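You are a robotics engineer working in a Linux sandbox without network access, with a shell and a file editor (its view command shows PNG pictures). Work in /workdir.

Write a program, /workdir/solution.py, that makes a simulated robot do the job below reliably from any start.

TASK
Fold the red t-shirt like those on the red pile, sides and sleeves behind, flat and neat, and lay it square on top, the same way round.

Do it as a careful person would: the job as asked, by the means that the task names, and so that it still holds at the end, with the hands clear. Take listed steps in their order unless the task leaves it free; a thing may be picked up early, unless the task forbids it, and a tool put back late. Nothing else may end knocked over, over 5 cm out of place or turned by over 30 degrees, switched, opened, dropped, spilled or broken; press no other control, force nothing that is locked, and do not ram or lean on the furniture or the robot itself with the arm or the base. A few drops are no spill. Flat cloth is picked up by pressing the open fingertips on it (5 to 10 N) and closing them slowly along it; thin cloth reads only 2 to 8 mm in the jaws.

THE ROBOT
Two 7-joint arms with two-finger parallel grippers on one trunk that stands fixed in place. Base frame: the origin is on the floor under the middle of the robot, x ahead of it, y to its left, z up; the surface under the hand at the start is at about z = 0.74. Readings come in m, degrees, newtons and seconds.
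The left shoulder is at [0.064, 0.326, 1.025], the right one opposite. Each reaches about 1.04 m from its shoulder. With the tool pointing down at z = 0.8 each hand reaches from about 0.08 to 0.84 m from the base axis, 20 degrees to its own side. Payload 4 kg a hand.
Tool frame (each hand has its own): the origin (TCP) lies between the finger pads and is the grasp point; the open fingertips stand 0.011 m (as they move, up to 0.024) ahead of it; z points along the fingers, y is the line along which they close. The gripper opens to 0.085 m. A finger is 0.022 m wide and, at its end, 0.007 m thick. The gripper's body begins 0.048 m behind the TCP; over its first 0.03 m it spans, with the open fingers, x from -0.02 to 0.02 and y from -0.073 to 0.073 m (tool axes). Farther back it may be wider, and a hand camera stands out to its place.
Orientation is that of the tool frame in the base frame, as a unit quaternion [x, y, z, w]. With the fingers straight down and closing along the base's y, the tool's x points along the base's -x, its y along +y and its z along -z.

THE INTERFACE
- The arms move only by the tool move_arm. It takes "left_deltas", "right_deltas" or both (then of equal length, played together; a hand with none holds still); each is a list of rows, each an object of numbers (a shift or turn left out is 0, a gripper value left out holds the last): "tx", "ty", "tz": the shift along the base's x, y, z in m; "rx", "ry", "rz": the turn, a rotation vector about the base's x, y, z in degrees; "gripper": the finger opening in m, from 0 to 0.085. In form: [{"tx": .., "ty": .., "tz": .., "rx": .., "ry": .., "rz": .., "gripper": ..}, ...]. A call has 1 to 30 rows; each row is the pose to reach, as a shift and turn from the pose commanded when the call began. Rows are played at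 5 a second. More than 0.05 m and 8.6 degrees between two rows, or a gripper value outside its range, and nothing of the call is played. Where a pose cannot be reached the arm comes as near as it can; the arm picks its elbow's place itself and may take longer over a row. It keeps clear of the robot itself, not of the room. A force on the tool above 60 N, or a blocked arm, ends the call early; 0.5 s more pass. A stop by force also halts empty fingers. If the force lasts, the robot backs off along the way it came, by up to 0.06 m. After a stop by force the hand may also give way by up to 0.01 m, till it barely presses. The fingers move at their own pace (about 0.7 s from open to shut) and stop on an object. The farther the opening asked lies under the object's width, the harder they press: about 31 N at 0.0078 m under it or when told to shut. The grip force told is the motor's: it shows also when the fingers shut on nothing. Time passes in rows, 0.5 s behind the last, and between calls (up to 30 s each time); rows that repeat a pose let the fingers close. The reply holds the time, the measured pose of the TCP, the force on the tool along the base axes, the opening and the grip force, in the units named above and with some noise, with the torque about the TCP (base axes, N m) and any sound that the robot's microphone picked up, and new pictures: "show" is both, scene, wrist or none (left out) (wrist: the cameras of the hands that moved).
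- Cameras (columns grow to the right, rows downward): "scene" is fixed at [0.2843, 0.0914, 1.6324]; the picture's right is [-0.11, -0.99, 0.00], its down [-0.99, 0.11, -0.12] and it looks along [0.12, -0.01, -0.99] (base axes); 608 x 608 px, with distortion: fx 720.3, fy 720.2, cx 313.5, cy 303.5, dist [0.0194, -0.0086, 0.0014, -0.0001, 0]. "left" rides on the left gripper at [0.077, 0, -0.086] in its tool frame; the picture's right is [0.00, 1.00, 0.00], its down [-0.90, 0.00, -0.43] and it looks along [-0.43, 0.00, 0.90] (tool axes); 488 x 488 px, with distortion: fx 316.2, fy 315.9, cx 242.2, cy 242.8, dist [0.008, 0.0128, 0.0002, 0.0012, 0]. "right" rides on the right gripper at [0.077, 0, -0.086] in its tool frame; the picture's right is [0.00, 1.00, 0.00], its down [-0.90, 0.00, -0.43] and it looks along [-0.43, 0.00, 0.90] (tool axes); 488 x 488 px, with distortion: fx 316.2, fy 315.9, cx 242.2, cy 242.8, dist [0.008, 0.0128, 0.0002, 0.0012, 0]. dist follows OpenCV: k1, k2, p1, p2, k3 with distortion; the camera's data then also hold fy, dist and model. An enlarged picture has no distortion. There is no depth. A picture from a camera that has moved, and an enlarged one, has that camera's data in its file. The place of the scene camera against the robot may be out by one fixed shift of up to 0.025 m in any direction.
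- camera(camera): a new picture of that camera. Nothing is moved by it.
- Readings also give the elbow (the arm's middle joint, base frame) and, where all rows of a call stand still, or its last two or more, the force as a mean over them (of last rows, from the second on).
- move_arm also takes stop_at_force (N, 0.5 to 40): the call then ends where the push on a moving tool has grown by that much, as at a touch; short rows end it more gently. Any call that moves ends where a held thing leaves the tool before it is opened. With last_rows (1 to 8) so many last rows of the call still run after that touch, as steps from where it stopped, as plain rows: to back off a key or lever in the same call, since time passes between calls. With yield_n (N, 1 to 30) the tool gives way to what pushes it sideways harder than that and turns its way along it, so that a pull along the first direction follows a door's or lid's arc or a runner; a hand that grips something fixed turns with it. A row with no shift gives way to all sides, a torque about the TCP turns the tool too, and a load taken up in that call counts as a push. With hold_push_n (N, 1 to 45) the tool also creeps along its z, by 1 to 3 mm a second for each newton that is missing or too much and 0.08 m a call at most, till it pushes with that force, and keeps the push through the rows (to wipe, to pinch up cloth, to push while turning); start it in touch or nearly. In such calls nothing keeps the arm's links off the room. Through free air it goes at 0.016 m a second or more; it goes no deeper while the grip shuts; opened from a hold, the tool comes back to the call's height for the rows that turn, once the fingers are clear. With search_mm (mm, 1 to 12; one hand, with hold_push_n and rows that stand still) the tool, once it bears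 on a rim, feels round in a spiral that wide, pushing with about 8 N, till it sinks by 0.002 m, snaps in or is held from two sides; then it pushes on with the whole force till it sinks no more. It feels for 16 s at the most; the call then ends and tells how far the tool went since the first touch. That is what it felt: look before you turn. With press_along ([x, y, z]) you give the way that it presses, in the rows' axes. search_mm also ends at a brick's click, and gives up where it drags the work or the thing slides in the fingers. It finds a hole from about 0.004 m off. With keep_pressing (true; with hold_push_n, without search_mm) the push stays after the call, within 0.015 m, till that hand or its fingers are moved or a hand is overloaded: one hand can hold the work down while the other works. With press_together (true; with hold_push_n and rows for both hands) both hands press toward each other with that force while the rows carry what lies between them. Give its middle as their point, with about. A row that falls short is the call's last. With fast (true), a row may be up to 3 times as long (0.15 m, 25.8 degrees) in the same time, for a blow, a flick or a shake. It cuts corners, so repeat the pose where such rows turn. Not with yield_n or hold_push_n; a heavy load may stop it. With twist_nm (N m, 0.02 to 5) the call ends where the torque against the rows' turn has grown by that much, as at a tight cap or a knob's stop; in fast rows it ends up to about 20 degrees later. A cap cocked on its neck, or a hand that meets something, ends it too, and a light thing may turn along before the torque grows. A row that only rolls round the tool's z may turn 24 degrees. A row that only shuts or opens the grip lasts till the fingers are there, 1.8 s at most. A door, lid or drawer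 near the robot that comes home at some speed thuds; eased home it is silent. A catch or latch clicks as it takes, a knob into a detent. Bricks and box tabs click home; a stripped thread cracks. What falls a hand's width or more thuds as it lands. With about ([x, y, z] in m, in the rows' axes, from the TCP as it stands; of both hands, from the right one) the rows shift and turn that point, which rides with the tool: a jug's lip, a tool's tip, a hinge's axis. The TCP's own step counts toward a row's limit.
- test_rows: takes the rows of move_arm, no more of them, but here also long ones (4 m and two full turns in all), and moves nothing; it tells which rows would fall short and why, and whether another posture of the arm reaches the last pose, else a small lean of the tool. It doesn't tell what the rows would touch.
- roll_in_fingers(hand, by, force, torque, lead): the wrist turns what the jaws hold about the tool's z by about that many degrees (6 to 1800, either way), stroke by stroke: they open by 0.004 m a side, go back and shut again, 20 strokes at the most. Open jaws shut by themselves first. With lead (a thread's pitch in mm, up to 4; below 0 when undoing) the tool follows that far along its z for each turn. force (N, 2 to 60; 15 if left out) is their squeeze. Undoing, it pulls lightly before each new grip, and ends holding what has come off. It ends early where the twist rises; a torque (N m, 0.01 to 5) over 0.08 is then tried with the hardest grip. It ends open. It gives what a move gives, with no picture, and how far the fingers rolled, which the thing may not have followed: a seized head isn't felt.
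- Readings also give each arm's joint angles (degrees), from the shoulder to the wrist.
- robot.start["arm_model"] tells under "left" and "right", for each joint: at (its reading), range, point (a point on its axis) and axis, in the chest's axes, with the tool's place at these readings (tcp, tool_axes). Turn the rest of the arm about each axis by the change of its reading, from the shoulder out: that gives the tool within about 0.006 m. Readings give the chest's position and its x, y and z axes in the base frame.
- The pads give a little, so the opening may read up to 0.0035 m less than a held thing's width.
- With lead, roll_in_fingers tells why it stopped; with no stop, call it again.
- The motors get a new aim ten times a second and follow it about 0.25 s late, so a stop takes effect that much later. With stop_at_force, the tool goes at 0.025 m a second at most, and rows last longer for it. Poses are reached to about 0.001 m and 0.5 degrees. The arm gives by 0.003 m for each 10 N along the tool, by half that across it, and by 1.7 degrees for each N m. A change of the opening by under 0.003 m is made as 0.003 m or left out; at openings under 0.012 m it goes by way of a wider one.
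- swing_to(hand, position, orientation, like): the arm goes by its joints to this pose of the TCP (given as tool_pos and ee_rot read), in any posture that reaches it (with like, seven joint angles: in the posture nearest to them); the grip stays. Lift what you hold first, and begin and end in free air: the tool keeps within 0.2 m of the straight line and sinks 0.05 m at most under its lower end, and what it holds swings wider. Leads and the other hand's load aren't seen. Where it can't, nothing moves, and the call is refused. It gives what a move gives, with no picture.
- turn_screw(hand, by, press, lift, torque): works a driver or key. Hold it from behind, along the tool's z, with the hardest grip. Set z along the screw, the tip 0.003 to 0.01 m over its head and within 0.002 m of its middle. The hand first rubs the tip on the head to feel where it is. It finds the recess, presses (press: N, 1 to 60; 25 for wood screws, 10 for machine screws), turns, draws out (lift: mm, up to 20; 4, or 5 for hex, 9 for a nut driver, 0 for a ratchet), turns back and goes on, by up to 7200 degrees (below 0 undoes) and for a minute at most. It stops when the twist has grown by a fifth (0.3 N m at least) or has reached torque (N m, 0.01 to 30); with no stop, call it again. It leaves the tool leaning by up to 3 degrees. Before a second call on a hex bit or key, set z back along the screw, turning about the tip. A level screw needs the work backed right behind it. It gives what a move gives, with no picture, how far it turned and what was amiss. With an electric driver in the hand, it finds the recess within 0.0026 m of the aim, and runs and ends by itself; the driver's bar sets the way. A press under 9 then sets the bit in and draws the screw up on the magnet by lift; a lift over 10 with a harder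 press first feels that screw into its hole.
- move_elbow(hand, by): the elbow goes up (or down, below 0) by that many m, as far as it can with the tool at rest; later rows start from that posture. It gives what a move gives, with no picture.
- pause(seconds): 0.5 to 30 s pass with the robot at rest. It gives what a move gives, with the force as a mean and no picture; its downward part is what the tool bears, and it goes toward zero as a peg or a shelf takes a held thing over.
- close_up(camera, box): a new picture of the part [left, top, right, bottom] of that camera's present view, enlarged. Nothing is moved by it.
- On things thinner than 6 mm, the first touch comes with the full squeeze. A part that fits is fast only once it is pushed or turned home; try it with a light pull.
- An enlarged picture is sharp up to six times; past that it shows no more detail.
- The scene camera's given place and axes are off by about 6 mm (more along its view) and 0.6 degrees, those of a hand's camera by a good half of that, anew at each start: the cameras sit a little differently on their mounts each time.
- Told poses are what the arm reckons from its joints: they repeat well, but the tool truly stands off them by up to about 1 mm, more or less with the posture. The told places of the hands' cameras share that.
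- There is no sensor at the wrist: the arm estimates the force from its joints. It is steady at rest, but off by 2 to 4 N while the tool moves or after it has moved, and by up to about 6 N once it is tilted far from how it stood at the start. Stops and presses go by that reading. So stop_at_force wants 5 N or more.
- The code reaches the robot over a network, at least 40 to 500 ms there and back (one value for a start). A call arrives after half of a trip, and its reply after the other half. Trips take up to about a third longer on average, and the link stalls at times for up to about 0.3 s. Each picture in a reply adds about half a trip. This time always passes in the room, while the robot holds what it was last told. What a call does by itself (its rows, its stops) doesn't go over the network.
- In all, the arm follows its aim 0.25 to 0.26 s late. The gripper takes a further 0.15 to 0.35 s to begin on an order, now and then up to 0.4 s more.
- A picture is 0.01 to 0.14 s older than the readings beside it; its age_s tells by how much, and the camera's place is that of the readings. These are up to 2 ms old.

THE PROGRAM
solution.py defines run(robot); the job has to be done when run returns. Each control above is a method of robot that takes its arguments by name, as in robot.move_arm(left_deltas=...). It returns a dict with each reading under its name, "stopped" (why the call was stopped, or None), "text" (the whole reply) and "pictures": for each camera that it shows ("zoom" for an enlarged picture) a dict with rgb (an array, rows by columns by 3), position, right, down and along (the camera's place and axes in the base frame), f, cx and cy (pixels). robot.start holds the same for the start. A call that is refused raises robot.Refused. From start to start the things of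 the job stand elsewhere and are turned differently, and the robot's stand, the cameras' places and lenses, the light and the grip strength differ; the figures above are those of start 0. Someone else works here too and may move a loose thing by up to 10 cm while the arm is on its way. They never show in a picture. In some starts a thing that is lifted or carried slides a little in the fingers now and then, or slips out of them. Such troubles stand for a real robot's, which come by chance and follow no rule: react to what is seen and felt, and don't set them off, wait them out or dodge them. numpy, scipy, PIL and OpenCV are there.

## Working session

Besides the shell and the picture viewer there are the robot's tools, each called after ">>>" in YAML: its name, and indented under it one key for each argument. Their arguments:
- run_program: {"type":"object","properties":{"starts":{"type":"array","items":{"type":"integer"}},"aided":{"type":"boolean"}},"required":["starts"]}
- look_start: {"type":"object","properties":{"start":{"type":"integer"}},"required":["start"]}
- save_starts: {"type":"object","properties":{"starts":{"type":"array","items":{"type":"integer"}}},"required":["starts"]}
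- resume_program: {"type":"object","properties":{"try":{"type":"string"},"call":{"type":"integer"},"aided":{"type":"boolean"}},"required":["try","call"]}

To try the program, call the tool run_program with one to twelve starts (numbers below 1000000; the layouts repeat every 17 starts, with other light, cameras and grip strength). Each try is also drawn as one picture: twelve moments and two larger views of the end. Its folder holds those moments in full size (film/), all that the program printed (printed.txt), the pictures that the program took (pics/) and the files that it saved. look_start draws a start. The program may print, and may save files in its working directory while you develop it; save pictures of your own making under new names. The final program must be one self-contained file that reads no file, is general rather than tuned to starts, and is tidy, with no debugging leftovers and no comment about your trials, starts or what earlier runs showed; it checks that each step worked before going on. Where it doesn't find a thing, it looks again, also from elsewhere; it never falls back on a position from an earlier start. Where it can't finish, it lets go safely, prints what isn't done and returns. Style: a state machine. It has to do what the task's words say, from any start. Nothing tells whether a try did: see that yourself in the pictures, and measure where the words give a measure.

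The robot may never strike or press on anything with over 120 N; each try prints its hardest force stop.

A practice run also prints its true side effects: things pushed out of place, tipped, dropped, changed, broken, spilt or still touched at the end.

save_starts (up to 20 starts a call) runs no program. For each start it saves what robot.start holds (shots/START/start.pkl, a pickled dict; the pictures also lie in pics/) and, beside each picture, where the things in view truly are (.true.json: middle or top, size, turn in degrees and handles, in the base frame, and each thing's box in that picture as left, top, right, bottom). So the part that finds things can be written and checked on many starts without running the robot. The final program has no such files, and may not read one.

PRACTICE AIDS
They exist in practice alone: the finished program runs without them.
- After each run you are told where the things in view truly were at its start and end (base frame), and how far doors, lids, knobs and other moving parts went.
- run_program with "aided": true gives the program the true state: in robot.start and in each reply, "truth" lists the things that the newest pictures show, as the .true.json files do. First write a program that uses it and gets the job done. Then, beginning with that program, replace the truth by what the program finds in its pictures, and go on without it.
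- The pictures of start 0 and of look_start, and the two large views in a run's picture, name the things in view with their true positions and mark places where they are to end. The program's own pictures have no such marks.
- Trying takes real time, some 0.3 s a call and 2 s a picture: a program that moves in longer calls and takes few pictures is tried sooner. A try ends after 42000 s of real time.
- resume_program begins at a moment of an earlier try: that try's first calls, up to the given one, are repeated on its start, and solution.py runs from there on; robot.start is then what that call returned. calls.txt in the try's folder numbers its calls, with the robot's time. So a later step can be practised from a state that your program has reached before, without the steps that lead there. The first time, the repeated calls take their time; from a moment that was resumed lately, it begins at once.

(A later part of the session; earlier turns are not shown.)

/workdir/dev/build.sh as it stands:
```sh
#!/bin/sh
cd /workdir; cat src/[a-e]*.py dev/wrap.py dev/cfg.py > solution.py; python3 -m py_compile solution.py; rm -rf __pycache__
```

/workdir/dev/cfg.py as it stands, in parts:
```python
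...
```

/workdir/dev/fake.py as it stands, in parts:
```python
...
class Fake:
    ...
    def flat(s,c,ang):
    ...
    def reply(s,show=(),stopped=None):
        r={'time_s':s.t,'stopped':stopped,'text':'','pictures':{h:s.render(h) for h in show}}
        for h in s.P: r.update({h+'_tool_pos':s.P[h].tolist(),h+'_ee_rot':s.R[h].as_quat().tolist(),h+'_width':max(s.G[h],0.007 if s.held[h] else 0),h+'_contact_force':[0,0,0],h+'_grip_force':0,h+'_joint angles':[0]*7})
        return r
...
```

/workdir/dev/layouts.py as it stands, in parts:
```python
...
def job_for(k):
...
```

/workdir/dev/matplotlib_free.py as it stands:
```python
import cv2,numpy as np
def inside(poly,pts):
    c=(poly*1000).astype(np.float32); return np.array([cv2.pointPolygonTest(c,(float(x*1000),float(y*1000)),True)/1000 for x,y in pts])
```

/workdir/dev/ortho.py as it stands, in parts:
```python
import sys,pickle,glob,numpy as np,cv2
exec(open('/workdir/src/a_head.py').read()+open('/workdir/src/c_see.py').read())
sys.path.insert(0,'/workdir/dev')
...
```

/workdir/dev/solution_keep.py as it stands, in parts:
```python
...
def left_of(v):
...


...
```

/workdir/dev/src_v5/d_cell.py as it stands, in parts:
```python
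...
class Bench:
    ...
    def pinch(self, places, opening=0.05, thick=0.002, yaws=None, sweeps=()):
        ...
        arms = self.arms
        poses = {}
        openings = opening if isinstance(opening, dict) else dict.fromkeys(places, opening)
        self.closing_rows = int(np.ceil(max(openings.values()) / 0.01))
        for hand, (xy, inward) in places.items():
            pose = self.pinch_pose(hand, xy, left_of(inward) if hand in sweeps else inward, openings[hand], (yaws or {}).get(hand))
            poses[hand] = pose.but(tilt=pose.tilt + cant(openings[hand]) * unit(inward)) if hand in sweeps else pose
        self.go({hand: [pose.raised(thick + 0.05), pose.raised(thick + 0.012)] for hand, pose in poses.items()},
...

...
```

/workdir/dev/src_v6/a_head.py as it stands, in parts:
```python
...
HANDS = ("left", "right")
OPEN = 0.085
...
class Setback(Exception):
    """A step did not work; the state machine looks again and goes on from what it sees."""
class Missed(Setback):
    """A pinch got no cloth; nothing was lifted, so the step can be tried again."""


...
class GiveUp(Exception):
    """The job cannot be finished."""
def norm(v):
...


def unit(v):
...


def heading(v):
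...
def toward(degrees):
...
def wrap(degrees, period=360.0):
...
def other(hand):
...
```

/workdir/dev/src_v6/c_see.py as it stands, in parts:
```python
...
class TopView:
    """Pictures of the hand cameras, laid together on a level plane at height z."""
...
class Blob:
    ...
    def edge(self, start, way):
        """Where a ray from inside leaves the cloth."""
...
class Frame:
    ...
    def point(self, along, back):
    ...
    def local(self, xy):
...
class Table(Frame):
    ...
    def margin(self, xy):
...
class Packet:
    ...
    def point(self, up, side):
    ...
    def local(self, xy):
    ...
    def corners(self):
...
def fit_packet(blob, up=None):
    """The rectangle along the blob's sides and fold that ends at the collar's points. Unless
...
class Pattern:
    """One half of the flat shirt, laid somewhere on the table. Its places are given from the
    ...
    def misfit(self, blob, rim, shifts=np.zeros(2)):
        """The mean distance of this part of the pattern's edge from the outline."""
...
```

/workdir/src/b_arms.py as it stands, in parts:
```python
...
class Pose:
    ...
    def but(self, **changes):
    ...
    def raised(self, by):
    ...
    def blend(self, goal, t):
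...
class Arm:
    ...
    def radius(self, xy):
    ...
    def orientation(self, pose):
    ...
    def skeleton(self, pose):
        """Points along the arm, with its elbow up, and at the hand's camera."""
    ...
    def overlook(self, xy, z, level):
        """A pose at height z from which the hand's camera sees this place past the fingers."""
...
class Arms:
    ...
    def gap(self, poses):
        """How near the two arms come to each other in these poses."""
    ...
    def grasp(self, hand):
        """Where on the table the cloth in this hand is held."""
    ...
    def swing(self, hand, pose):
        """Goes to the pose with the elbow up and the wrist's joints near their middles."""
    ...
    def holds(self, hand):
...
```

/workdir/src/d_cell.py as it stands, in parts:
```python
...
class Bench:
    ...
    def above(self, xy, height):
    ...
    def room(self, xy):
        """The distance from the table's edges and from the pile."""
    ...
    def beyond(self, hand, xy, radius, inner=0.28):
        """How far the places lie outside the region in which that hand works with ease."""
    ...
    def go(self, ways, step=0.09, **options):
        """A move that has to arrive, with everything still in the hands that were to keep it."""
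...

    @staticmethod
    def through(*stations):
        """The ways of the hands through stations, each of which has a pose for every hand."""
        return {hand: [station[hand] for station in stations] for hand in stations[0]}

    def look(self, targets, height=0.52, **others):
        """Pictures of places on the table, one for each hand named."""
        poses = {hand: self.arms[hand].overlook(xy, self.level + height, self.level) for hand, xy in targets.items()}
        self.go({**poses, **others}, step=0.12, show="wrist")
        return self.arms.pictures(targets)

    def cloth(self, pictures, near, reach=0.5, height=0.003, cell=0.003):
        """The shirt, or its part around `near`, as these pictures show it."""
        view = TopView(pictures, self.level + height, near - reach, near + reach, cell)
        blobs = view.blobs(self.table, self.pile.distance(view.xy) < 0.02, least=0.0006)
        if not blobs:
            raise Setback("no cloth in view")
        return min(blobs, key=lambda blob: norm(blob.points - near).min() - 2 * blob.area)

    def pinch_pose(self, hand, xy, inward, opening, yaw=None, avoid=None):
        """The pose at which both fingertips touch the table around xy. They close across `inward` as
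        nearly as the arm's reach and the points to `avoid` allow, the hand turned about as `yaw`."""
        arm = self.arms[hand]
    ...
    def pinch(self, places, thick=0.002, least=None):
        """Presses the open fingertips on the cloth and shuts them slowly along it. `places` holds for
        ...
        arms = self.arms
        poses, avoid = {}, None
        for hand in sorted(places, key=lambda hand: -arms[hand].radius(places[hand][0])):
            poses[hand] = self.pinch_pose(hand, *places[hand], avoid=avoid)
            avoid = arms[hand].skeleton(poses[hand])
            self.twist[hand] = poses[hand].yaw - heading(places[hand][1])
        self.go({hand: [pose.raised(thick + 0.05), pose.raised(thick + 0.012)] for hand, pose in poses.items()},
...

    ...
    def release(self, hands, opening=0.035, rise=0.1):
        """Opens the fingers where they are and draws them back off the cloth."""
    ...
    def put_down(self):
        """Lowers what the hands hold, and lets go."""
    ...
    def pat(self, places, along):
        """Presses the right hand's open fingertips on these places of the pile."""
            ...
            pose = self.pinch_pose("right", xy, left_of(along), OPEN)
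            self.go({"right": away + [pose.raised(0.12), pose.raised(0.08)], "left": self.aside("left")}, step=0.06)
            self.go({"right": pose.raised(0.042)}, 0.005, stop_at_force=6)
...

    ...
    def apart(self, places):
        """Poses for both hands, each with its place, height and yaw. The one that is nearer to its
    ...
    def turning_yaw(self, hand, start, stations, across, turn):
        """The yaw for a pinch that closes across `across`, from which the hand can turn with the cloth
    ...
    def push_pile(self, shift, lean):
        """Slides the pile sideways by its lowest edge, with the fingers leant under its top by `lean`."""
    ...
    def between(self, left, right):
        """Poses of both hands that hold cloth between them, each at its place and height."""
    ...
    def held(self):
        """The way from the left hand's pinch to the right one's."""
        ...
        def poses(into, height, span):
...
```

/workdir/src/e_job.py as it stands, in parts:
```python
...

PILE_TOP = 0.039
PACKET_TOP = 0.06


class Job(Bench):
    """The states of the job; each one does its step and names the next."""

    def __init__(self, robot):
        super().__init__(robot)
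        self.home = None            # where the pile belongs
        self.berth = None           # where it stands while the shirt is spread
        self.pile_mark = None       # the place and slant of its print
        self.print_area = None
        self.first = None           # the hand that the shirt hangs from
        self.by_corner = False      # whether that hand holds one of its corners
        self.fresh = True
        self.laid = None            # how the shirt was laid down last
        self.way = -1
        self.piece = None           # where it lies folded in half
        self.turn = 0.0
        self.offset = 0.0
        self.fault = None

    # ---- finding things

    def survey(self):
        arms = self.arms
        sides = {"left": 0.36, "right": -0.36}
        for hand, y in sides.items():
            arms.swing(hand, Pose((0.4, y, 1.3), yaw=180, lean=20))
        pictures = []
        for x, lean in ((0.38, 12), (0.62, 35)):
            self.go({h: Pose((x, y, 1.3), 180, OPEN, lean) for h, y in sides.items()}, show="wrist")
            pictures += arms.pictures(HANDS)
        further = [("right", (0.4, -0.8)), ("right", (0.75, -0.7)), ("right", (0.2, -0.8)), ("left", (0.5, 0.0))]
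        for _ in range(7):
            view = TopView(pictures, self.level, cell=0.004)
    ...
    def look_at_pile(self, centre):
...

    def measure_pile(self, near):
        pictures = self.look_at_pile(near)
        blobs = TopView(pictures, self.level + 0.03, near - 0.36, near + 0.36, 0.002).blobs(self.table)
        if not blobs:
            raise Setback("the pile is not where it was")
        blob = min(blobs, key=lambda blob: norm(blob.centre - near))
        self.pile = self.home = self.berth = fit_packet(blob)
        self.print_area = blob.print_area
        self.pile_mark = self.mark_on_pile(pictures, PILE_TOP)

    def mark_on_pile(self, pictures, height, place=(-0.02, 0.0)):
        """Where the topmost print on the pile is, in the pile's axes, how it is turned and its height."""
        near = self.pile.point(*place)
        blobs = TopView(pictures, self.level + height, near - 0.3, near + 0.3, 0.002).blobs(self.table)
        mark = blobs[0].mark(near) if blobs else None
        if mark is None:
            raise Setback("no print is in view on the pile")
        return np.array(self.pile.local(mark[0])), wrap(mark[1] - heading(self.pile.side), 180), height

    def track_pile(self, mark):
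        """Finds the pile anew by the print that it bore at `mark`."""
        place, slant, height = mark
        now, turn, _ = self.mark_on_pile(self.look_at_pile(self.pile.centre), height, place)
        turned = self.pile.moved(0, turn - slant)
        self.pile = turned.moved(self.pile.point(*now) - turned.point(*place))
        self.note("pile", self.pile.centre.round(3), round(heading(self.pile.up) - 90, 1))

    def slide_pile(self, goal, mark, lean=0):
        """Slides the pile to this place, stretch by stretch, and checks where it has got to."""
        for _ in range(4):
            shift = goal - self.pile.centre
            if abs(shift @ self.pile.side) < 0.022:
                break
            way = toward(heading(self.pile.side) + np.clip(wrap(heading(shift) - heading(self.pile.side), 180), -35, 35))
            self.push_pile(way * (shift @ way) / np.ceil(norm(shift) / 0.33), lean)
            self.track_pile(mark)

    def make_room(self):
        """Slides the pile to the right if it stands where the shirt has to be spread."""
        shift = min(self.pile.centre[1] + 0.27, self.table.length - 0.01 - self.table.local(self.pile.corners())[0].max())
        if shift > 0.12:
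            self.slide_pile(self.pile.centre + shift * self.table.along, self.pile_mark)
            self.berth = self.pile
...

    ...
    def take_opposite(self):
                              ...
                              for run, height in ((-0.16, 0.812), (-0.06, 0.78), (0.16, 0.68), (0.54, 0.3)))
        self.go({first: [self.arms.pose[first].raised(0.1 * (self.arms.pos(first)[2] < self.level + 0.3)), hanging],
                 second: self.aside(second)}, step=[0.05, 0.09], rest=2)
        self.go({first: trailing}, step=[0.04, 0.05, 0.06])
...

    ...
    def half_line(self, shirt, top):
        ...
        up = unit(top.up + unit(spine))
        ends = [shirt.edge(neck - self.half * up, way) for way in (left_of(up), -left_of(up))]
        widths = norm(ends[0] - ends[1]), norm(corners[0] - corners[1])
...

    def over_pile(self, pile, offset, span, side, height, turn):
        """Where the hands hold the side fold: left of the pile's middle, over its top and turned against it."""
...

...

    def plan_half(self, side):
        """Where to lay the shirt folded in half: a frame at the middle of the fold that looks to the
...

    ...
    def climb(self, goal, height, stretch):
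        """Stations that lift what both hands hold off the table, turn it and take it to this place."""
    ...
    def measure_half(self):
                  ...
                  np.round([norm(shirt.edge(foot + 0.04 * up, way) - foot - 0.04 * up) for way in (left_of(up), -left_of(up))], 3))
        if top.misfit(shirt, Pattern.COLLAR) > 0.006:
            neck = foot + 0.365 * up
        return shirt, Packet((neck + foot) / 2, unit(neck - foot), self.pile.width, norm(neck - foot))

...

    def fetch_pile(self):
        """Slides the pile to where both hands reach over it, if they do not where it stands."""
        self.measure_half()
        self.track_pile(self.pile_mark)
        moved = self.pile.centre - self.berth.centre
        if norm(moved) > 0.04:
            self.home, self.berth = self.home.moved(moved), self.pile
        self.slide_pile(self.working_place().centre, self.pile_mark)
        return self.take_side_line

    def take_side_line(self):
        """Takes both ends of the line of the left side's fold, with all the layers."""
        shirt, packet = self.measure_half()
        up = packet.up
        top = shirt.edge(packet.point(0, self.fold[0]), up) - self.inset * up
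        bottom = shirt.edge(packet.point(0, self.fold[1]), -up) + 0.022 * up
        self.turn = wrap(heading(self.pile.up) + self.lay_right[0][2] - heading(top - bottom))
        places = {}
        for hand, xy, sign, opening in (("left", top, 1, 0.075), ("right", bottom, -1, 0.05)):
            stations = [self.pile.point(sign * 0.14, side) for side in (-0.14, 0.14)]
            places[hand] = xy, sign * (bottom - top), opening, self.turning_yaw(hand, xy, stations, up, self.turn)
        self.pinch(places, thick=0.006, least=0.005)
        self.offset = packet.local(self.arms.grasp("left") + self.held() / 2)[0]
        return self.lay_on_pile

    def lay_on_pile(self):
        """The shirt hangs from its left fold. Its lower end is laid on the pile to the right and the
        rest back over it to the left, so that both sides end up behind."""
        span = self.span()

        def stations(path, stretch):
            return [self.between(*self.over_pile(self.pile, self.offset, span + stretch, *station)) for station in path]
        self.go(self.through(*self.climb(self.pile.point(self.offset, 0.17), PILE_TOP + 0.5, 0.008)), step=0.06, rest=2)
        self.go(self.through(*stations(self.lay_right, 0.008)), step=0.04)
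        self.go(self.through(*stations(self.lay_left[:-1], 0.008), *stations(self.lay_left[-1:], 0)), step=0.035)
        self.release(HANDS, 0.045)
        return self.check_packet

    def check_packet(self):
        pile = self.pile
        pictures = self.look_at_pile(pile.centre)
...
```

```bash
cd /workdir; python3 - <<'E'
def sub(path,old,new):
    s=open(path).read(); assert s.count(old)==1,(path,old,s.count(old)); open(path,'w').write(s.replace(old,new))
def cut(path,a,b,new):
    s=open(path).read(); i=s.index(a); j=s.index(b,i) if b else len(s); open(path,'w').write(s[:i]+new+s[j:])
A,B,C,D,J=['src/'+n for n in('a_head.py','b_arms.py','c_see.py','d_cell.py','e_job.py')]
sub(J,''', hanging],
                 second: self.aside(second)}, step=[0.05, 0.09], rest=2)''',''', hanging]},
                step=[0.05, 0.09], rest=2)''')
sub(A,'''    """A pinch got no cloth; nothing was lifted, so the step can be tried again."""''','''    """A pinch or a look came up empty; nothing was changed, so the step can be tried again."""''')
cut(J,'PILE_TOP = 0.039','    # ---- finding things','''PILE_TOP = 0.039
PACKET_TOP = 0.06
HALF = 0.358                    # from the collar's points to the cross fold
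SIDE_FOLD = (0.152, 0.147)      # from the shirt's middle to its left fold, at the collar and at the cross fold
MOST_STEPS = 64
MOST_LAYS = 5

# The way of the left fold over the pile: how far its collar end and its other end are to the left of
# the pile's middle, and how high they are above its top.
HANGING = [(0.2, 0.2, 0.55), (0.15, 0.15, 0.5)]
TO_RIGHT = [(0.08, 0.09, 0.489), (-0.02, -0.01, 0.4), (-0.115, -0.11, 0.3), (-0.15, -0.25, 0.245)]
TO_LEFT = [(0.016, -0.006, 0.122), (0.083, 0.091, 0.05), (0.108, 0.127, 0.025)]


class Job(Bench):
    """The states of the job; each one does its step and names the next."""

    def __init__(self, robot):
        super().__init__(robot)
        self.home = None            # where the pile belongs
        self.berth = None           # where it stands while the shirt is spread
        self.pile_mark = None       # the place, slant and height of its print
        self.packet_mark = None     # the same for the shirt, once it lies on the pile
        self.print_area = None
        self.first = None           # the hand that the shirt hangs from
        self.by_corner = False      # whether that hand holds one of its corners
        self.fresh = True           # whether the shirt still lies as it was found
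        self.laid = None            # how it was laid down last
        self.way = -1               # whether it is to be laid away from the robot (1) or toward it (-1)
        self.piece = None           # where it lies folded in half
        self.turn = 0.0             # how far it is to be turned on the way
        self.offset = 0.0           # how far the middle of the held fold lies from the shirt's, toward the collar
        self.lays = 0
        self.loose_end = None       # the pinch with which the right hand takes the shirt on the pile again

''')
cut(J,'    def measure_pile(self','    def make_room','''    def measure_pile(self, near):
        pictures = self.look_at_pile(near)
        blobs = TopView(pictures, self.level + 0.03, near - 0.36, near + 0.36, 0.002).blobs(self.table)
        if not blobs:
            raise Missed("the pile is not where it was seen")
        blob = min(blobs, key=lambda blob: norm(blob.centre - near))
        self.pile = self.home = self.berth = fit_packet(blob)
        self.print_area = blob.print_area
        self.pile_mark = self.mark_on_pile(pictures, PILE_TOP)
        if self.pile_mark is None:
            raise Missed("no print is in view on the pile")

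    def mark_on_pile(self, pictures, height, place=(-0.02, 0.0)):
        """Where the topmost print on the pile is, in the pile's axes, how it is turned and its height."""
        near = self.pile.point(*place)
        blobs = TopView(pictures, self.level + height, near - 0.3, near + 0.3, 0.002).blobs(self.table)
        mark = blobs[0].mark(near) if blobs else None
        return mark and (np.array(self.pile.local(mark[0])), wrap(mark[1] - heading(self.pile.side), 180), height)

    def track_pile(self):
        """Finds the pile anew by its topmost print."""
        place, slant, height = self.packet_mark or self.pile_mark
        for aside in (0, -0.12, 0.12):
            mark = self.mark_on_pile(self.look_at_pile(self.pile.point(0, aside)), height, place + [0, aside])
            if mark:
                turned = self.pile.moved(0, mark[1] - slant)
                self.pile = turned.moved(self.pile.point(*mark[0]) - turned.point(*place))
                self.note("pile", self.pile.centre.round(3), round(heading(self.pile.up) - 90, 1))
                return
        raise Missed("no print is in view on the pile")

    def slide_pile(self, goal):
        """Slides the pile to this place, stretch by stretch, and checks where it has got to."""
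        for _ in range(4):
            shift = goal - self.pile.centre
            if abs(shift @ self.pile.side) < 0.022:
                break
            way = toward(heading(self.pile.side) + np.clip(wrap(heading(shift) - heading(self.pile.side), 180), -35, 35))
            self.push_pile(way * (shift @ way) / np.ceil(norm(shift) / 0.33), 25 if self.packet_mark else 0)
            self.track_pile()

''')
sub(J,'self.slide_pile(self.pile.centre + shift * self.table.along, self.pile_mark)','self.slide_pile(self.pile.centre + shift * self.table.along)')
sub(J,'neck - self.half * up','neck - HALF * up')
cut(J,'    def over_pile(self','    def plan_half','''    @staticmethod
    def over_pile(pile, offset, span, station):
        """The places and heights at which the hands hold the left fold at a station of its way."""
        collar, end, height = station
        middle = pile.point(offset, (collar + end) / 2)
        up = toward(heading(pile.up) + np.degrees(np.arcsin((collar - end) / span)))
        return [(middle + sign * span / 2 * up, PILE_TOP + height) for sign in (1, -1)]

    def working_place(self):
        """The nearest place to which the pile can be slid so that both hands reach all over it."""
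        places = [self.berth.moved(shift * unit(-self.table.along - inward * self.table.back))
                  for shift in (0, *np.arange(0.04, 0.6, 0.01)) for inward in (0, 0.1, 0.2)]

        def cost(pile):
            spare = min(self.arms["left"].spare(self.above(*self.over_pile(pile, -0.025, 0.27, station)[0]))
                        for station in TO_RIGHT)
            return (10 * max(0.008 - spare, 0) + norm(pile.centre - self.berth.centre)
                    + 10 * max(0.04 - self.table.margin(pile.corners()).min(), 0) * (pile is not places[0])
                    + 10 * max(0.29 - self.arms["right"].radius(pile.point(-0.15, 0.14)), 0))
        return min(places, key=cost)

''')
sub(J,'''        if top.misfit(shirt, Pattern.COLLAR) > 0.006:
            neck = foot + 0.365 * up
''','''        if top.misfit(shirt, Pattern.COLLAR) > 0.006 or bow > 0.018 or abs(norm(neck - foot) - HALF) > 0.026:
            raise Setback("the cross fold is not neat")
''')
cut(J,'    def fetch_pile(self',None,'''    def fetch_pile(self):
        """Slides the pile to where both hands reach over it, if they do not where it stands."""
        self.measure_half()
        before = self.pile.centre
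        self.track_pile()
        moved = self.pile.centre - before
        if norm(moved) > 0.04:
            self.home, self.berth = self.home.moved(moved), self.berth.moved(moved)
        self.slide_pile(self.working_place().centre)
        return self.take_side_line

    def take_side_line(self):
        """Takes both ends of the line of the left side's fold, with all the layers."""
        shirt, packet = self.measure_half()
        up = packet.up
        top = shirt.edge(packet.point(0, SIDE_FOLD[0]), up) - 0.045 * up
        bottom = shirt.edge(packet.point(0, SIDE_FOLD[1]), -up) + 0.022 * up
        turn = wrap(heading(self.pile.up) + 10 - heading(top - bottom))
        places = {}
        for hand, xy, sign, opening in (("left", top, 1, 0.075), ("right", bottom, -1, 0.05)):
            stations = [self.pile.point(sign * 0.14, side) for side in (-0.14, 0.14)]
            places[hand] = xy, sign * (bottom - top), opening, self.turning_yaw(hand, xy, stations, up, turn)
        self.pinch(places, thick=0.006, least={"left": 0.005})
        self.offset = packet.local(self.arms.grasp("left") + self.held() / 2)[0] + 0.007
        self.lays = 0
        return self.lay_on_pile

    def lay_on_pile(self):
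        """The shirt hangs from its left fold. Its lower end is laid on the pile to the right and the
        rest back over it to the left, so that both sides end up behind. The left hand keeps its hold."""
        span = self.span()
        self.lays += 1
        self.spot = self.pile.point(0, 0.25)
        self.turn = wrap(heading(self.pile.up) - heading(-self.held()))

        def stations(way, stretch=0.008):
            return [self.between(*self.over_pile(self.pile, self.offset, span + stretch, station)) for station in way]
        side, _, height = HANGING[0]
        self.go(self.through(*self.climb(self.pile.point(self.offset, side), PILE_TOP + height, 0.008)), step=0.06, rest=2)
        self.go(self.through(*stations(HANGING[1:] + TO_RIGHT)), step=0.04)
        self.go(self.through(*stations(TO_LEFT[:-1]), *stations(TO_LEFT[-1:], 0)), step=0.035)
        self.loose_end = self.arms.grasp("right") + 0.003 * self.pile.side, -self.held(), 0.04, self.arms.pose["right"].yaw
        self.release(["right"], 0.045)
        return self.check_packet

    def check_packet(self):
        """Looks whether the shirt lies neatly on the pile."""
        pile = self.pile
        pictures = self.look({"right": pile.point(-0.03, -0.05)}, height=0.45)
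        for side in (-0.02, -0.15):
            pictures += self.look({"right": pile.point(-0.13, side)}, height=0.3)
        self.keep(pictures, pile.centre)
        return self.take_again if self.lays < MOST_LAYS else self.smooth

    def take_again(self):
        """The right hand takes its end of the left fold again, so that the shirt can be laid anew."""
        self.pinch({"right": self.loose_end}, thick=PACKET_TOP + 0.005)
        return self.lay_on_pile

    def smooth(self):
        """Lets go of the shirt and pats its folds flat."""
        pile = self.pile
        self.release(["left"], 0.045)
        self.go({"left": self.aside("left")})
        self.pat([pile.point(*place) for place in ((-0.12, -0.105), (-0.02, -0.105), (0.08, -0.105), (0.09, 0.11), (-0.12, 0.11))], pile.up)
        pictures = self.look_at_pile(pile.centre)
        self.packet_mark = self.mark_on_pile(pictures, PACKET_TOP)
        for side in (-0.02, -0.15):
            pictures += self.look({"right": pile.point(-0.13, side)}, height=0.3)
        self.keep(pictures, pile.centre)
        if self.packet_mark is None:
            raise GiveUp("the shirt on the pile does not show its print")
        self.note("packet", self.packet_mark[0].round(3), round(self.packet_mark[1], 1))
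        return self.return_pile

    def return_pile(self):
        """Slides the pile back to where it stood."""
        self.slide_pile(self.home.centre)
        if norm(self.pile.centre - self.home.centre) > 0.05:
            raise GiveUp("the pile is not back in its place")
        return None

    # ---- the state machine

    def recover(self, state, setback):
        """The state from which to go on after a setback."""
        arms = self.arms
        if isinstance(setback, Missed):
            return state
        self.laid = None
        holding = [hand for hand in HANDS if arms.holds(hand)]
        if len(holding) == 1 and not isinstance(setback, Stuck):
            self.first, self.by_corner = holding[0], self.by_corner and state == self.take_opposite
            free = other(self.first)
            self.go({free: [arms.pose[free].raised(0.08).but(grip=OPEN), self.aside(free)]})
            return self.take_opposite
        self.put_down()
        if isinstance(setback, Stuck):
            for hand in HANDS:
                arms.swing(hand, self.aside(hand))
        return state if state in (self.survey, self.make_room, self.smooth, self.return_pile) else self.inspect
''')
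sub(D,'''self.go({"right": away + [pose.raised(0.12), pose.raised(0.08)], "left": self.aside("left")}, step=0.06)''','''self.go({"right": away + [pose.raised(0.12), pose.raised(0.08)]}, step=0.06)''')
E
cat > dev/cfg_main.py <<'E'
RESUME=None; RESUME_STATE=None; STOP_AT=None; RECOVER=True; TMAX=135; LATE=('fetch_pile','take_side_line','lay_on_pile','check_packet','take_again','smooth','return_pile'); FILM=True; SPECIAL={}
LIMIT={'take_corner':3,'lay_by_side':3,'inspect':6,'take_opposite':4,'lay_on_pile':5,'check_packet':5,'take_again':6}
def configure(job,k):
    back=list(TO_LEFT)
    V=[([(0.085,0.022,0.489),(-0.025,-0.088,0.404),(-0.14,-0.203,0.294),(-0.15,-0.235,0.235)],back),
       (list(TO_RIGHT),back),
       ([(0.10,0.12,0.489),(0.03,0.05,0.39),(-0.05,-0.05,0.28),(-0.15,-0.265,0.235)],back),
       ([(0.07,0.07,0.489),(-0.04,-0.04,0.40),(-0.14,-0.15,0.30),(-0.15,-0.20,0.22)],back),
       (list(TO_RIGHT),[(-0.07,-0.11,0.2)]+back)]
    lay=job.lay_on_pile
    def lay_on_pile():
        v=(k+job.lays*(1+k//5%4))%5; job.note('variant',v+1,'span',round(job.span(),3))
        keep=list(TO_RIGHT); TO_RIGHT[:],TO_LEFT[:]=V[v]
        try: return lay()
        finally: TO_RIGHT[:]=keep
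    job.lay_on_pile=lay_on_pile
E
cp dev/cfg_main.py dev/cfg.py; sh dev/build.sh; sed -i "s/h+'_grip_force':0/h+'_grip_force':20/" dev/fake.py; time FLAT=1 OMP_NUM_THREADS=1 python3 dev/fake.py 5; grep -E '^==|SETB|variant|half|Error' /tmp/fake_start5/log.txt | cut -c1-150; tail -5 /tmp/fake_start5/log.txt | cut -c1-200
```

```text
error in smooth GiveUp('the shirt on the pile does not show its print')
5 done 193
== survey
== make_room
== take_corner
== inspect
   half line 0.687 -0.1 [0.502 0.496] [[0.828, 0.327], [0.334, 0.24]]
   half plan 0.006
== fold_in_half
== fetch_pile
   half 31 0.002 0.0007 [ 0.356 -0.004] [0.329 0.33  0.356 0.353 0.329 0.331] [0.252 0.243]
== take_side_line
   half 31 0.002 0.0005 [ 0.356 -0.006] [0.329 0.331 0.354 0.35  0.328 0.329] [0.252 0.243]
== lay_on_pile
   variant 1 span 0.261
== check_packet
== take_again
== lay_on_pile
   variant 3 span 0.261
== check_packet
== take_again
== lay_on_pile
   variant 5 span 0.261
== check_packet
== take_again
== lay_on_pile
   variant 2 span 0.261
== check_packet
== take_again
== lay_on_pile
   variant 4 span 0.262
== check_packet
== smooth
             ~~~~~~~~~~~~~~~~~~^^
  File "/workdir/solution.py", line 1421, in smooth
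    raise GiveUp("the shirt on the pile does not show its print")
GiveUp: the shirt on the pile does not show its print

real	0m24.041s
user	0m23.686s
sys	0m0.148s
```

```bash
cd /workdir; cat > /tmp/t.py <<'E'
exec(open('/workdir/dev/layouts.py').read())
for k in range(17):
    try: j=job_for(k)
    except IndexError: continue
    if k==7: j.berth=j.pile=j.pile.moved(0.26*j.table.along)
    w=j.working_place(); out=[]
    (l,hl),(r,hr)=j.over_pile(w,-0.025,0.25,TO_LEFT[-1])
    for dy in(0,180):
        L=j.holding('left',l,hl,heading(w.up)+dy)
        g=[j.arms.gap({'left':L,'right':j.arms['right'].overlook(w.point(*p),j.level+h,j.level)}) for p,h in(((-0.03,-0.05),0.45),((-0.13,-0.02),0.3),((-0.13,-0.15),0.3))]
        P=j.pinch_pose('right',r,w.up,0.04,180); g.append(j.arms.gap({'left':L,'right':P.raised(0.06)})); g.append(j.arms.gap({'left':L,'right':P.raised(0.16)}))
        out.append(np.round(g,2))
    pats=[np.round(norm(j.pinch_pose('right',w.point(*p),left_of(w.up),OPEN).tilt)) for p in((-0.12,-0.105),(0.08,-0.105),(0.09,0.11),(-0.12,0.11))]
    # take_opposite plan
    res=[]
    for first in HANDS:
        second=other(first); plans=[]; tails=j.places()
        for angle in range(-45,46,15):
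            way=toward(heading(j.table.along)+angle)*(-1 if first=='left' else 1); start,end=tails-0.16*way,tails+0.54*way
            cost=(3*(j.beyond(first,start,0.81)+j.beyond(first,end,0.8)+j.beyond(second,tails+0.12*way,0.6))+4*sum(np.maximum(gap-j.room(xy),0) for xy,gap in((start,0.06),(tails,0.14),(end,0.05)))+0.1*norm(tails+0.2*way-[0.45,0])+0.002*abs(angle))
            plans.append((cost.min(),tails[cost.argmin()],way,angle))
        c,t,way,a=min(plans,key=lambda p:p[0]); st=t-0.16*way
        res.append(f"{first[0]} c{c:.2f} tail{t.round(2)} a{a} spare{j.arms[first].spare(j.above(st,0.812)):.2f} room{j.room(st):.2f}")
    print(k,w.centre.round(2),round(norm(w.centre-j.berth.centre),2),*out,np.array(pats),*res)
E
python3 /tmp/t.py
```

```text
0 [ 0.55 -0.34] 0.05 [0.27 0.23 0.36 0.11 0.14] [0.27 0.23 0.36 0.15 0.14] [0. 0. 0. 0.] l c0.02 tail[ 0.45 -0.03] a0 spare0.19 room0.07 r c0.02 tail[ 0.36 -0.03] a0 spare0.26 room0.15
1 [ 0.7  -0.21] 0.0 [0.27 0.16 0.29 0.04 0.04] [0.27 0.16 0.29 0.04 0.04] [ 0.  0. 26.  0.] l c0.16 tail[ 0.46 -0.03] a0 spare0.18 room0.06 r c0.01 tail[0.51 0.18] a0 spare0.05 room0.15
2 [ 0.55 -0.34] 0.43 [0.27 0.26 0.37 0.12 0.16] [0.27 0.26 0.37 0.18 0.17] [0. 0. 0. 0.] l c0.07 tail[ 0.41 -0.28] a-30 spare0.07 room0.07 r c0.02 tail[0.45 0.02] a0 spare0.18 room0.06
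3 [ 0.53 -0.35] 0.04 [0.27 0.22 0.36 0.1  0.13] [0.27 0.22 0.36 0.14 0.13] [0. 0. 0. 0.] l c0.02 tail[ 0.45 -0.02] a0 spare0.19 room0.07 r c0.02 tail[ 0.42 -0.03] a0 spare0.24 room0.21
4 [ 0.49 -0.38] 0.35 [0.27 0.23 0.36 0.1  0.13] [0.27 0.23 0.36 0.15 0.13] [0. 0. 0. 0.] l c0.04 tail[ 0.38 -0.27] a-15 spare0.05 room0.14 r c0.01 tail[0.46 0.07] a0 spare0.15 room0.06
5 [ 0.48 -0.28] 0.0 [0.24 0.2  0.33 0.12 0.14] [0.24 0.2  0.33 0.14 0.14] [0. 0. 0. 0.] l c0.10 tail[0.36 0.08] a0 spare0.29 room0.05 r c0.01 tail[0.41 0.08] a0 spare0.17 room0.19
6 [ 0.65 -0.28] 0.05 [0.28 0.18 0.31 0.06 0.05] [0.28 0.18 0.31 0.06 0.05] [0. 0. 3. 0.] l c0.02 tail[ 0.46 -0.03] a0 spare0.18 room0.06 r c0.01 tail[0.46 0.08] a0 spare0.15 room0.15
7 [ 0.52 -0.27] 0.0 [0.24 0.24 0.35 0.13 0.16] [0.24 0.24 0.35 0.19 0.19] [0. 0. 0. 0.] l c0.06 tail[0.39 0.06] a0 spare0.26 room0.07 r c0.01 tail[0.52 0.07] a0 spare0.12 room0.27
8 [ 0.57 -0.32] 0.07 [0.27 0.22 0.36 0.1  0.13] [0.27 0.22 0.36 0.15 0.13] [0. 0. 0. 0.] l c0.04 tail[ 0.4  -0.05] a-15 spare0.21 room0.06 r c0.02 tail[ 0.4  -0.03] a0 spare0.24 room0.15
9 [ 0.5  -0.37] 0.17 [0.27 0.23 0.36 0.1  0.13] [0.27 0.23 0.36 0.15 0.13] [0. 0. 0. 0.] l c0.00 tail[ 0.45 -0.16] a0 spare0.09 room0.07 r c0.00 tail[0.45 0.21] a0 spare0.06 room0.18
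10 [ 0.64 -0.27] 0.39 [0.27 0.25 0.37 0.11 0.16] [0.27 0.25 0.37 0.17 0.16] [0. 0. 0. 0.] l c0.01 tail[ 0.51 -0.18] a0 spare0.05 room0.15 r c0.01 tail[0.51 0.18] a0 spare0.06 room0.11
11 [ 0.49 -0.26] 0.0 [0.24 0.18 0.3  0.1  0.1 ] [0.24 0.18 0.3  0.1  0.1 ] [0. 0. 0. 0.] l c0.12 tail[0.34 0.07] a-15 spare0.30 room0.05 r c0.01 tail[0.4  0.11] a0 spare0.15 room0.20
12 [ 0.49 -0.31] 0.14 [0.24 0.23 0.35 0.13 0.16] [0.24 0.23 0.35 0.19 0.18] [0. 0. 0. 0.] l c0.01 tail[ 0.39 -0.11] a0 spare0.16 room0.06 r c0.02 tail[0.36 0.27] a0 spare0.05 room0.06
13 [ 0.47 -0.39] 0.18 [0.27 0.23 0.36 0.11 0.14] [0.27 0.23 0.36 0.16 0.14] [0. 0. 0. 0.] l c0.00 tail[ 0.44 -0.2 ] a0 spare0.07 room0.06 r c0.00 tail[0.45 0.18] a0 spare0.08 room0.06
14 [ 0.56 -0.34] 0.15 [0.27 0.26 0.37 0.12 0.16] [0.27 0.26 0.37 0.18 0.17] [0. 0. 0. 0.] l c0.00 tail[ 0.45 -0.15] a0 spare0.10 room0.07 r c0.00 tail[0.45 0.21] a0 spare0.06 room0.12
15 [ 0.58 -0.36] 0.5 [0.29 0.17 0.3  0.03 0.02] [0.29 0.17 0.3  0.03 0.02] [0. 0. 0. 0.] l c0.28 tail[ 0.42 -0.35] a0 spare0.04 room0.09 r c0.59 tail[ 0.69 -0.14] a0 spare0.06 room0.11
16 [ 0.64 -0.27] 0.16 [0.27 0.21 0.34 0.1  0.11] [0.27 0.21 0.34 0.12 0.11] [0. 0. 0. 0.] l c0.02 tail[ 0.5  -0.06] a0 spare0.14 room0.06 r c0.04 tail[0.55 0.12] a-15 spare0.06 room0.24
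```

```bash
cd /workdir; python3 - <<'E'
def sub(path,old,new):
    s=open(path).read(); assert s.count(old)==1,(path,old,s.count(old)); open(path,'w').write(s.replace(old,new))
sub('src/d_cell.py','''        poses, avoid = {}, None
        for hand in sorted(places, key=lambda hand: -arms[hand].radius(places[hand][0])):
            poses[hand] = self.pinch_pose(hand, *places[hand], avoid=avoid)
            avoid = arms[hand].skeleton(poses[hand])
''','''        poses = {}
        for hand in sorted(places, key=lambda hand: -arms[hand].radius(places[hand][0])):
            beside = poses if len(places) == 2 else arms.pose
            avoid = arms[other(hand)].skeleton(beside[other(hand)]) if other(hand) in beside else None
            poses[hand] = self.pinch_pose(hand, *places[hand], avoid=avoid)
''')
E
sh dev/build.sh; cat > /tmp/t.py <<'E'
exec(open('/workdir/dev/layouts.py').read())
for k in range(17):
    j=job_for(k)
    if k==7: j.berth=j.pile=j.pile.moved(0.26*j.table.along)
    w=j.working_place(); out=[]
    (l,hl),(r,hr)=j.over_pile(w,-0.025,0.25,TO_LEFT[-1])
    for dl,dr in((0,0),(180,0),(0,180),(180,180)):
        ps=j.apart({'left':(l,hl,heading(w.up)+dl),'right':(r,hr,heading(w.up)+dr)}); L,R0=ps['left'],ps['right']
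        gap=lambda R:j.arms.gap({'left':L,'right':R})
        path=lambda a,b:min(gap(a.blend(b,t)) for t in np.linspace(0,1,12))
        away=unit([0,0,1]-j.arms['right'].orientation(R0).apply([0,0,1])); R1=R0.but(pos=R0.pos+0.1*away)
        o=[j.arms['right'].overlook(w.point(*p),j.level+h,j.level) for p,h in(((-0.03,-0.05),0.45),((-0.13,-0.02),0.3),((-0.13,-0.15),0.3))]
        P=j.pinch_pose('right',r,w.up,0.04,R0.yaw,avoid=j.arms['left'].skeleton(L))
        g=[gap(R0),path(R0,R1),path(R1,o[0]),path(o[2],P.raised(0.115)),gap(P.raised(0.05))]
        if (dl,dr) in((180,0),(180,180)): out.append(f"lean{R0.lean} {np.round(g,2)} tilt{P.tilt.round()} tw{wrap(P.yaw-heading(w.up),180):.0f}")
    print(k,*out)
E
python3 /tmp/t.py; for k in 11 10 2 5 8 16 9; do awk '/== lay_on_pile/{f=1} f&&/^[0-9]+ /{n++; if(n==3)print}' runs/016_start$k/log.txt | sed -E 's/ F\[[^]]*\]//g' | cut -c1-220; done
```

```text
0 lean0 [0.15 0.15 0.16 0.15 0.15] tilt[0. 0.] tw41 lean0 [0.15 0.14 0.13 0.14 0.15] tilt[-0.  0.] tw0
1 lean24 [0.14 0.12 0.12 0.08 0.09] tilt[8. 9.] tw66 lean32 [0.14 0.12 0.11 0.07 0.07] tilt[27. -9.] tw0
2 lean0 [0.21 0.21 0.2  0.21 0.21] tilt[0. 0.] tw16 lean0 [0.18 0.17 0.16 0.17 0.18] tilt[-0. -0.] tw0
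3 lean0 [0.14 0.14 0.14 0.14 0.14] tilt[0. 0.] tw47 lean0 [0.14 0.13 0.12 0.14 0.14] tilt[-0.  0.] tw0
4 lean0 [0.15 0.15 0.15 0.15 0.15] tilt[0. 0.] tw45 lean0 [0.15 0.13 0.13 0.14 0.15] tilt[-0.  0.] tw0
5 lean0 [0.14 0.13 0.14 0.14 0.14] tilt[0. 0.] tw61 lean0 [0.14 0.13 0.13 0.14 0.14] tilt[-0.  0.] tw0
6 lean24 [0.16 0.14 0.13 0.08 0.09] tilt[6. 6.] tw64 lean24 [0.13 0.11 0.11 0.08 0.09] tilt[17. -5.] tw3
7 lean0 [0.22 0.21 0.2  0.21 0.22] tilt[0. 0.] tw22 lean0 [0.19 0.19 0.16 0.19 0.19] tilt[-0. -0.] tw0
8 lean0 [0.15 0.15 0.15 0.15 0.15] tilt[0. 0.] tw44 lean0 [0.15 0.13 0.12 0.14 0.15] tilt[-0.  0.] tw0
9 lean0 [0.15 0.14 0.15 0.14 0.14] tilt[0. 0.] tw46 lean0 [0.15 0.13 0.12 0.14 0.14] tilt[-0.  0.] tw0
10 lean0 [0.19 0.19 0.19 0.19 0.19] tilt[0. 0.] tw20 lean0 [0.17 0.16 0.15 0.16 0.17] tilt[-0. -0.] tw0
11 lean8 [0.14 0.13 0.13 0.1  0.1 ] tilt[0. 0.] tw72 lean8 [0.14 0.13 0.12 0.1  0.1 ] tilt[-0.  0.] tw0
12 lean0 [0.19 0.19 0.19 0.19 0.19] tilt[0. 0.] tw36 lean0 [0.19 0.18 0.15 0.18 0.19] tilt[-0. -0.] tw0
13 lean0 [0.16 0.16 0.16 0.16 0.16] tilt[0. 0.] tw43 lean0 [0.16 0.14 0.13 0.15 0.16] tilt[-0.  0.] tw0
14 lean0 [0.22 0.22 0.21 0.22 0.22] tilt[0. 0.] tw11 lean0 [0.18 0.17 0.16 0.17 0.18] tilt[-0. -0.] tw0
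15 lean24 [0.13 0.11 0.11 0.07 0.09] tilt[10.  8.] tw72 lean40 [0.14 0.13 0.13 0.06 0.07] tilt[ 27. -17.] tw0
16 lean8 [0.15 0.15 0.15 0.12 0.12] tilt[0. 0.] tw48 lean8 [0.15 0.13 0.12 0.12 0.12] tilt[-0.  0.] tw0
52 174.6s/5876 move14 l[0.5966,-0.1757,0.8229] w6.7 g18 J[40,72,-18,25,18,79,-28] r[0.3689,-0.0937,0.8216] w6.4 g10 J[42,27,6,123,-7,23,-50] 
56 190.3s/6028 move14 l[0.679,-0.1508,0.8358] w7.2 g19 J[35,70,-11,28,11,68,-57] r[0.4432,-0.2244,0.8224] w7.2 g7 J[17,30,3,114,-2,36,3] 
56 221.0s/6992 move14 l[0.5797,-0.2185,0.8216] w8.0 g5 J[38,75,-49,26,49,79,106] r[0.343,-0.2898,0.8227] w4.4 g36 J[22,20,18,139,-20,18,30] 
61 196.7s/6596 move14 l[0.5907,-0.1839,0.8216] w6.7 g22 J[41,71,-17,27,16,78,-37] r[0.3425,-0.1343,0.8225] w6.5 g11 J[44,26,12,124,-10,31,-36] 
53 205.2s/6739 move14 l[0.6591,-0.2164,0.822] w6.5 g28 J[38,73,-20,25,21,65,-42] r[0.4127,-0.1965,0.8212] w6.5 g16 J[29,29,11,118,-10,34,-16] 
54 191.0s/6649 move14 l[0.7195,-0.1787,0.8191] w7.6 g25 J[35,74,-12,25,13,60,-35] r[0.4858,-0.157,0.8216] w4.0 g36 J[25,36,4,102,-3,42,-25] 
62 244.1s/7869 move14 l[0.5856,-0.2636,0.8231] w9.9 g25 J[46,71,-11,27,10,67,-42] r[0.3406,-0.2274,0.8217] w3.2 g29 J[34,23,18,132,-16,27,-12] 
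```

```bash
cd /workdir; rm -rf dev/src_v7; cp -r src dev/src_v7; cp solution.py dev/solution_018.py; FLAT=1 OMP_NUM_THREADS=1 python3 dev/fake.py 11 & OMP_NUM_THREADS=1 python3 dev/fake.py 3; wait; grep -E '^==|SETB|Error' /tmp/fake_start3/log.txt | tr '\n' ' ' | cut -c1-600
```

```text
too often lay_diagonal
3 done 139
setback in take_again the fingers pinched too little
setback in take_again the fingers pinched too little
setback in take_again the fingers pinched too little
setback in take_again the fingers pinched too little
too often take_again
11 done 146
== survey == make_room == take_corner == take_opposite == lay_diagonal == inspect == lay_diagonal == inspect == take_corner == take_opposite == take_opposite == lay_diagonal == inspect 
```

```bash
cd /workdir; awk '/== lay_on_pile/{f=1} f' /tmp/fake_start11/log.txt | sed -E 's/ F\[[^]]*\]//g; s/ J\[[^]]*\]//g' | cut -c1-150 | head -40
```

```text
== lay_on_pile
   variant 2 span 0.262
24 56.4s/7 move19 l[0.6428,-0.0854,1.3406] w7.0 g20 r[0.3894,-0.0233,1.3456] w7.0 g20 
25 60.3s/7 move16 l[0.5407,-0.4161,1.0365] w7.0 g20 r[0.2789,-0.4535,1.042] w7.0 g20 
26 63.8s/8 move14 l[0.6221,-0.1785,0.8217] w7.0 g20 r[0.3765,-0.0913,0.8218] w7.0 g20 
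27 65.7s/8 move6 r[0.3709,-0.0955,0.9216] w45.0 g20 
== check_packet
28 67.0s/8 move3 r[0.4444,-0.2931,1.19] w85.0 g20 
29 68.1s/9 move2 r[0.3566,-0.2365,1.04] w85.0 g20 
30 69.2s/9 move2 r[0.3281,-0.3623,1.04] w85.0 g20 
== take_again
   pinch {'right': ([0.379, -0.087], -20)} {'thick': 0.065}
31 70.9s/9 move5 r[0.3793,-0.0869,0.8396] w40.0 g20 
32 73.2s/9 move19F r[0.3793,-0.0869,0.8032] w40.0 g20 push
33 75.5s/10 move8 r[0.3793,-0.0869,0.8034] w7.0 g20 
== lay_on_pile
   variant 5 span 0.262
34 79.2s/10 move15 l[0.6428,-0.0854,1.3406] w7.0 g20 r[0.3894,-0.0233,1.3456] w7.0 g20 
35 83.1s/11 move16 l[0.5407,-0.4161,1.0365] w7.0 g20 r[0.2789,-0.4535,1.042] w7.0 g20 
36 86.8s/12 move15 l[0.6221,-0.1785,0.8217] w7.0 g20 r[0.3765,-0.0913,0.8218] w7.0 g20 
37 88.7s/12 move6 r[0.3709,-0.0955,0.9216] w45.0 g20 
== check_packet
38 90.0s/12 move3 r[0.4444,-0.2931,1.19] w85.0 g20 
39 91.1s/12 move2 r[0.3566,-0.2365,1.04] w85.0 g20 
40 92.2s/13 move2 r[0.3281,-0.3623,1.04] w85.0 g20 
== take_again
   pinch {'right': ([0.379, -0.087], -20)} {'thick': 0.065}
41 93.9s/13 move5 r[0.3793,-0.0869,0.8396] w40.0 g20 
42 96.2s/13 move19F r[0.3793,-0.0869,0.8032] w40.0 g20 push
43 98.5s/14 move8 r[0.3793,-0.0869,0.8034] w0.0 g20 
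44 100.4s/14 move6 r[0.3793,-0.0869,0.9034] w35.0 g20 
SETBACK the fingers pinched too little
== take_again
   pinch {'right': ([0.379, -0.087], -20)} {'thick': 0.065}
45 101.5s/14 move2 r[0.3793,-0.0869,0.8396] w40.0 g20 
46 103.8s/14 move19F r[0.3793,-0.0869,0.8032] w40.0 g20 push
47 106.1s/15 move8 r[0.3793,-0.0869,0.8034] w0.0 g20 
48 108.0s/15 move6 r[0.3793,-0.0869,0.9034] w35.0 g20 
SETBACK the fingers pinched too little
== take_again
```

```bash
cd /workdir; cat >> dev/cfg_main.py <<'E'
    again=job.take_again; misses=[]
    def take_again():
        if len(misses)>=3: return job.smooth
        try: return again()
        except Missed: misses.append(1); raise
    job.take_again=take_again
E
sed -i "s/'take_again':6/'take_again':9/" dev/cfg_main.py; cp dev/cfg_main.py dev/cfg.py; sh dev/build.sh; cp solution.py dev/solution_018.py; FLAT=1 OMP_NUM_THREADS=1 python3 dev/fake.py 11; grep -E '^==|SETB|Error' /tmp/fake_start11/log.txt | tr '\n' ' ' | cut -c1-900
```

```text
setback in take_again the fingers pinched too little
setback in take_again the fingers pinched too little
setback in take_again the fingers pinched too little
11 done 146
== survey == make_room == take_corner == inspect == fold_in_half == fetch_pile == take_side_line == lay_on_pile == check_packet == take_again == lay_on_pile == check_packet == take_again SETBACK the fingers pinched too little == take_again SETBACK the fingers pinched too little == take_again SETBACK the fingers pinched too little == take_again == smooth == return_pile 
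```

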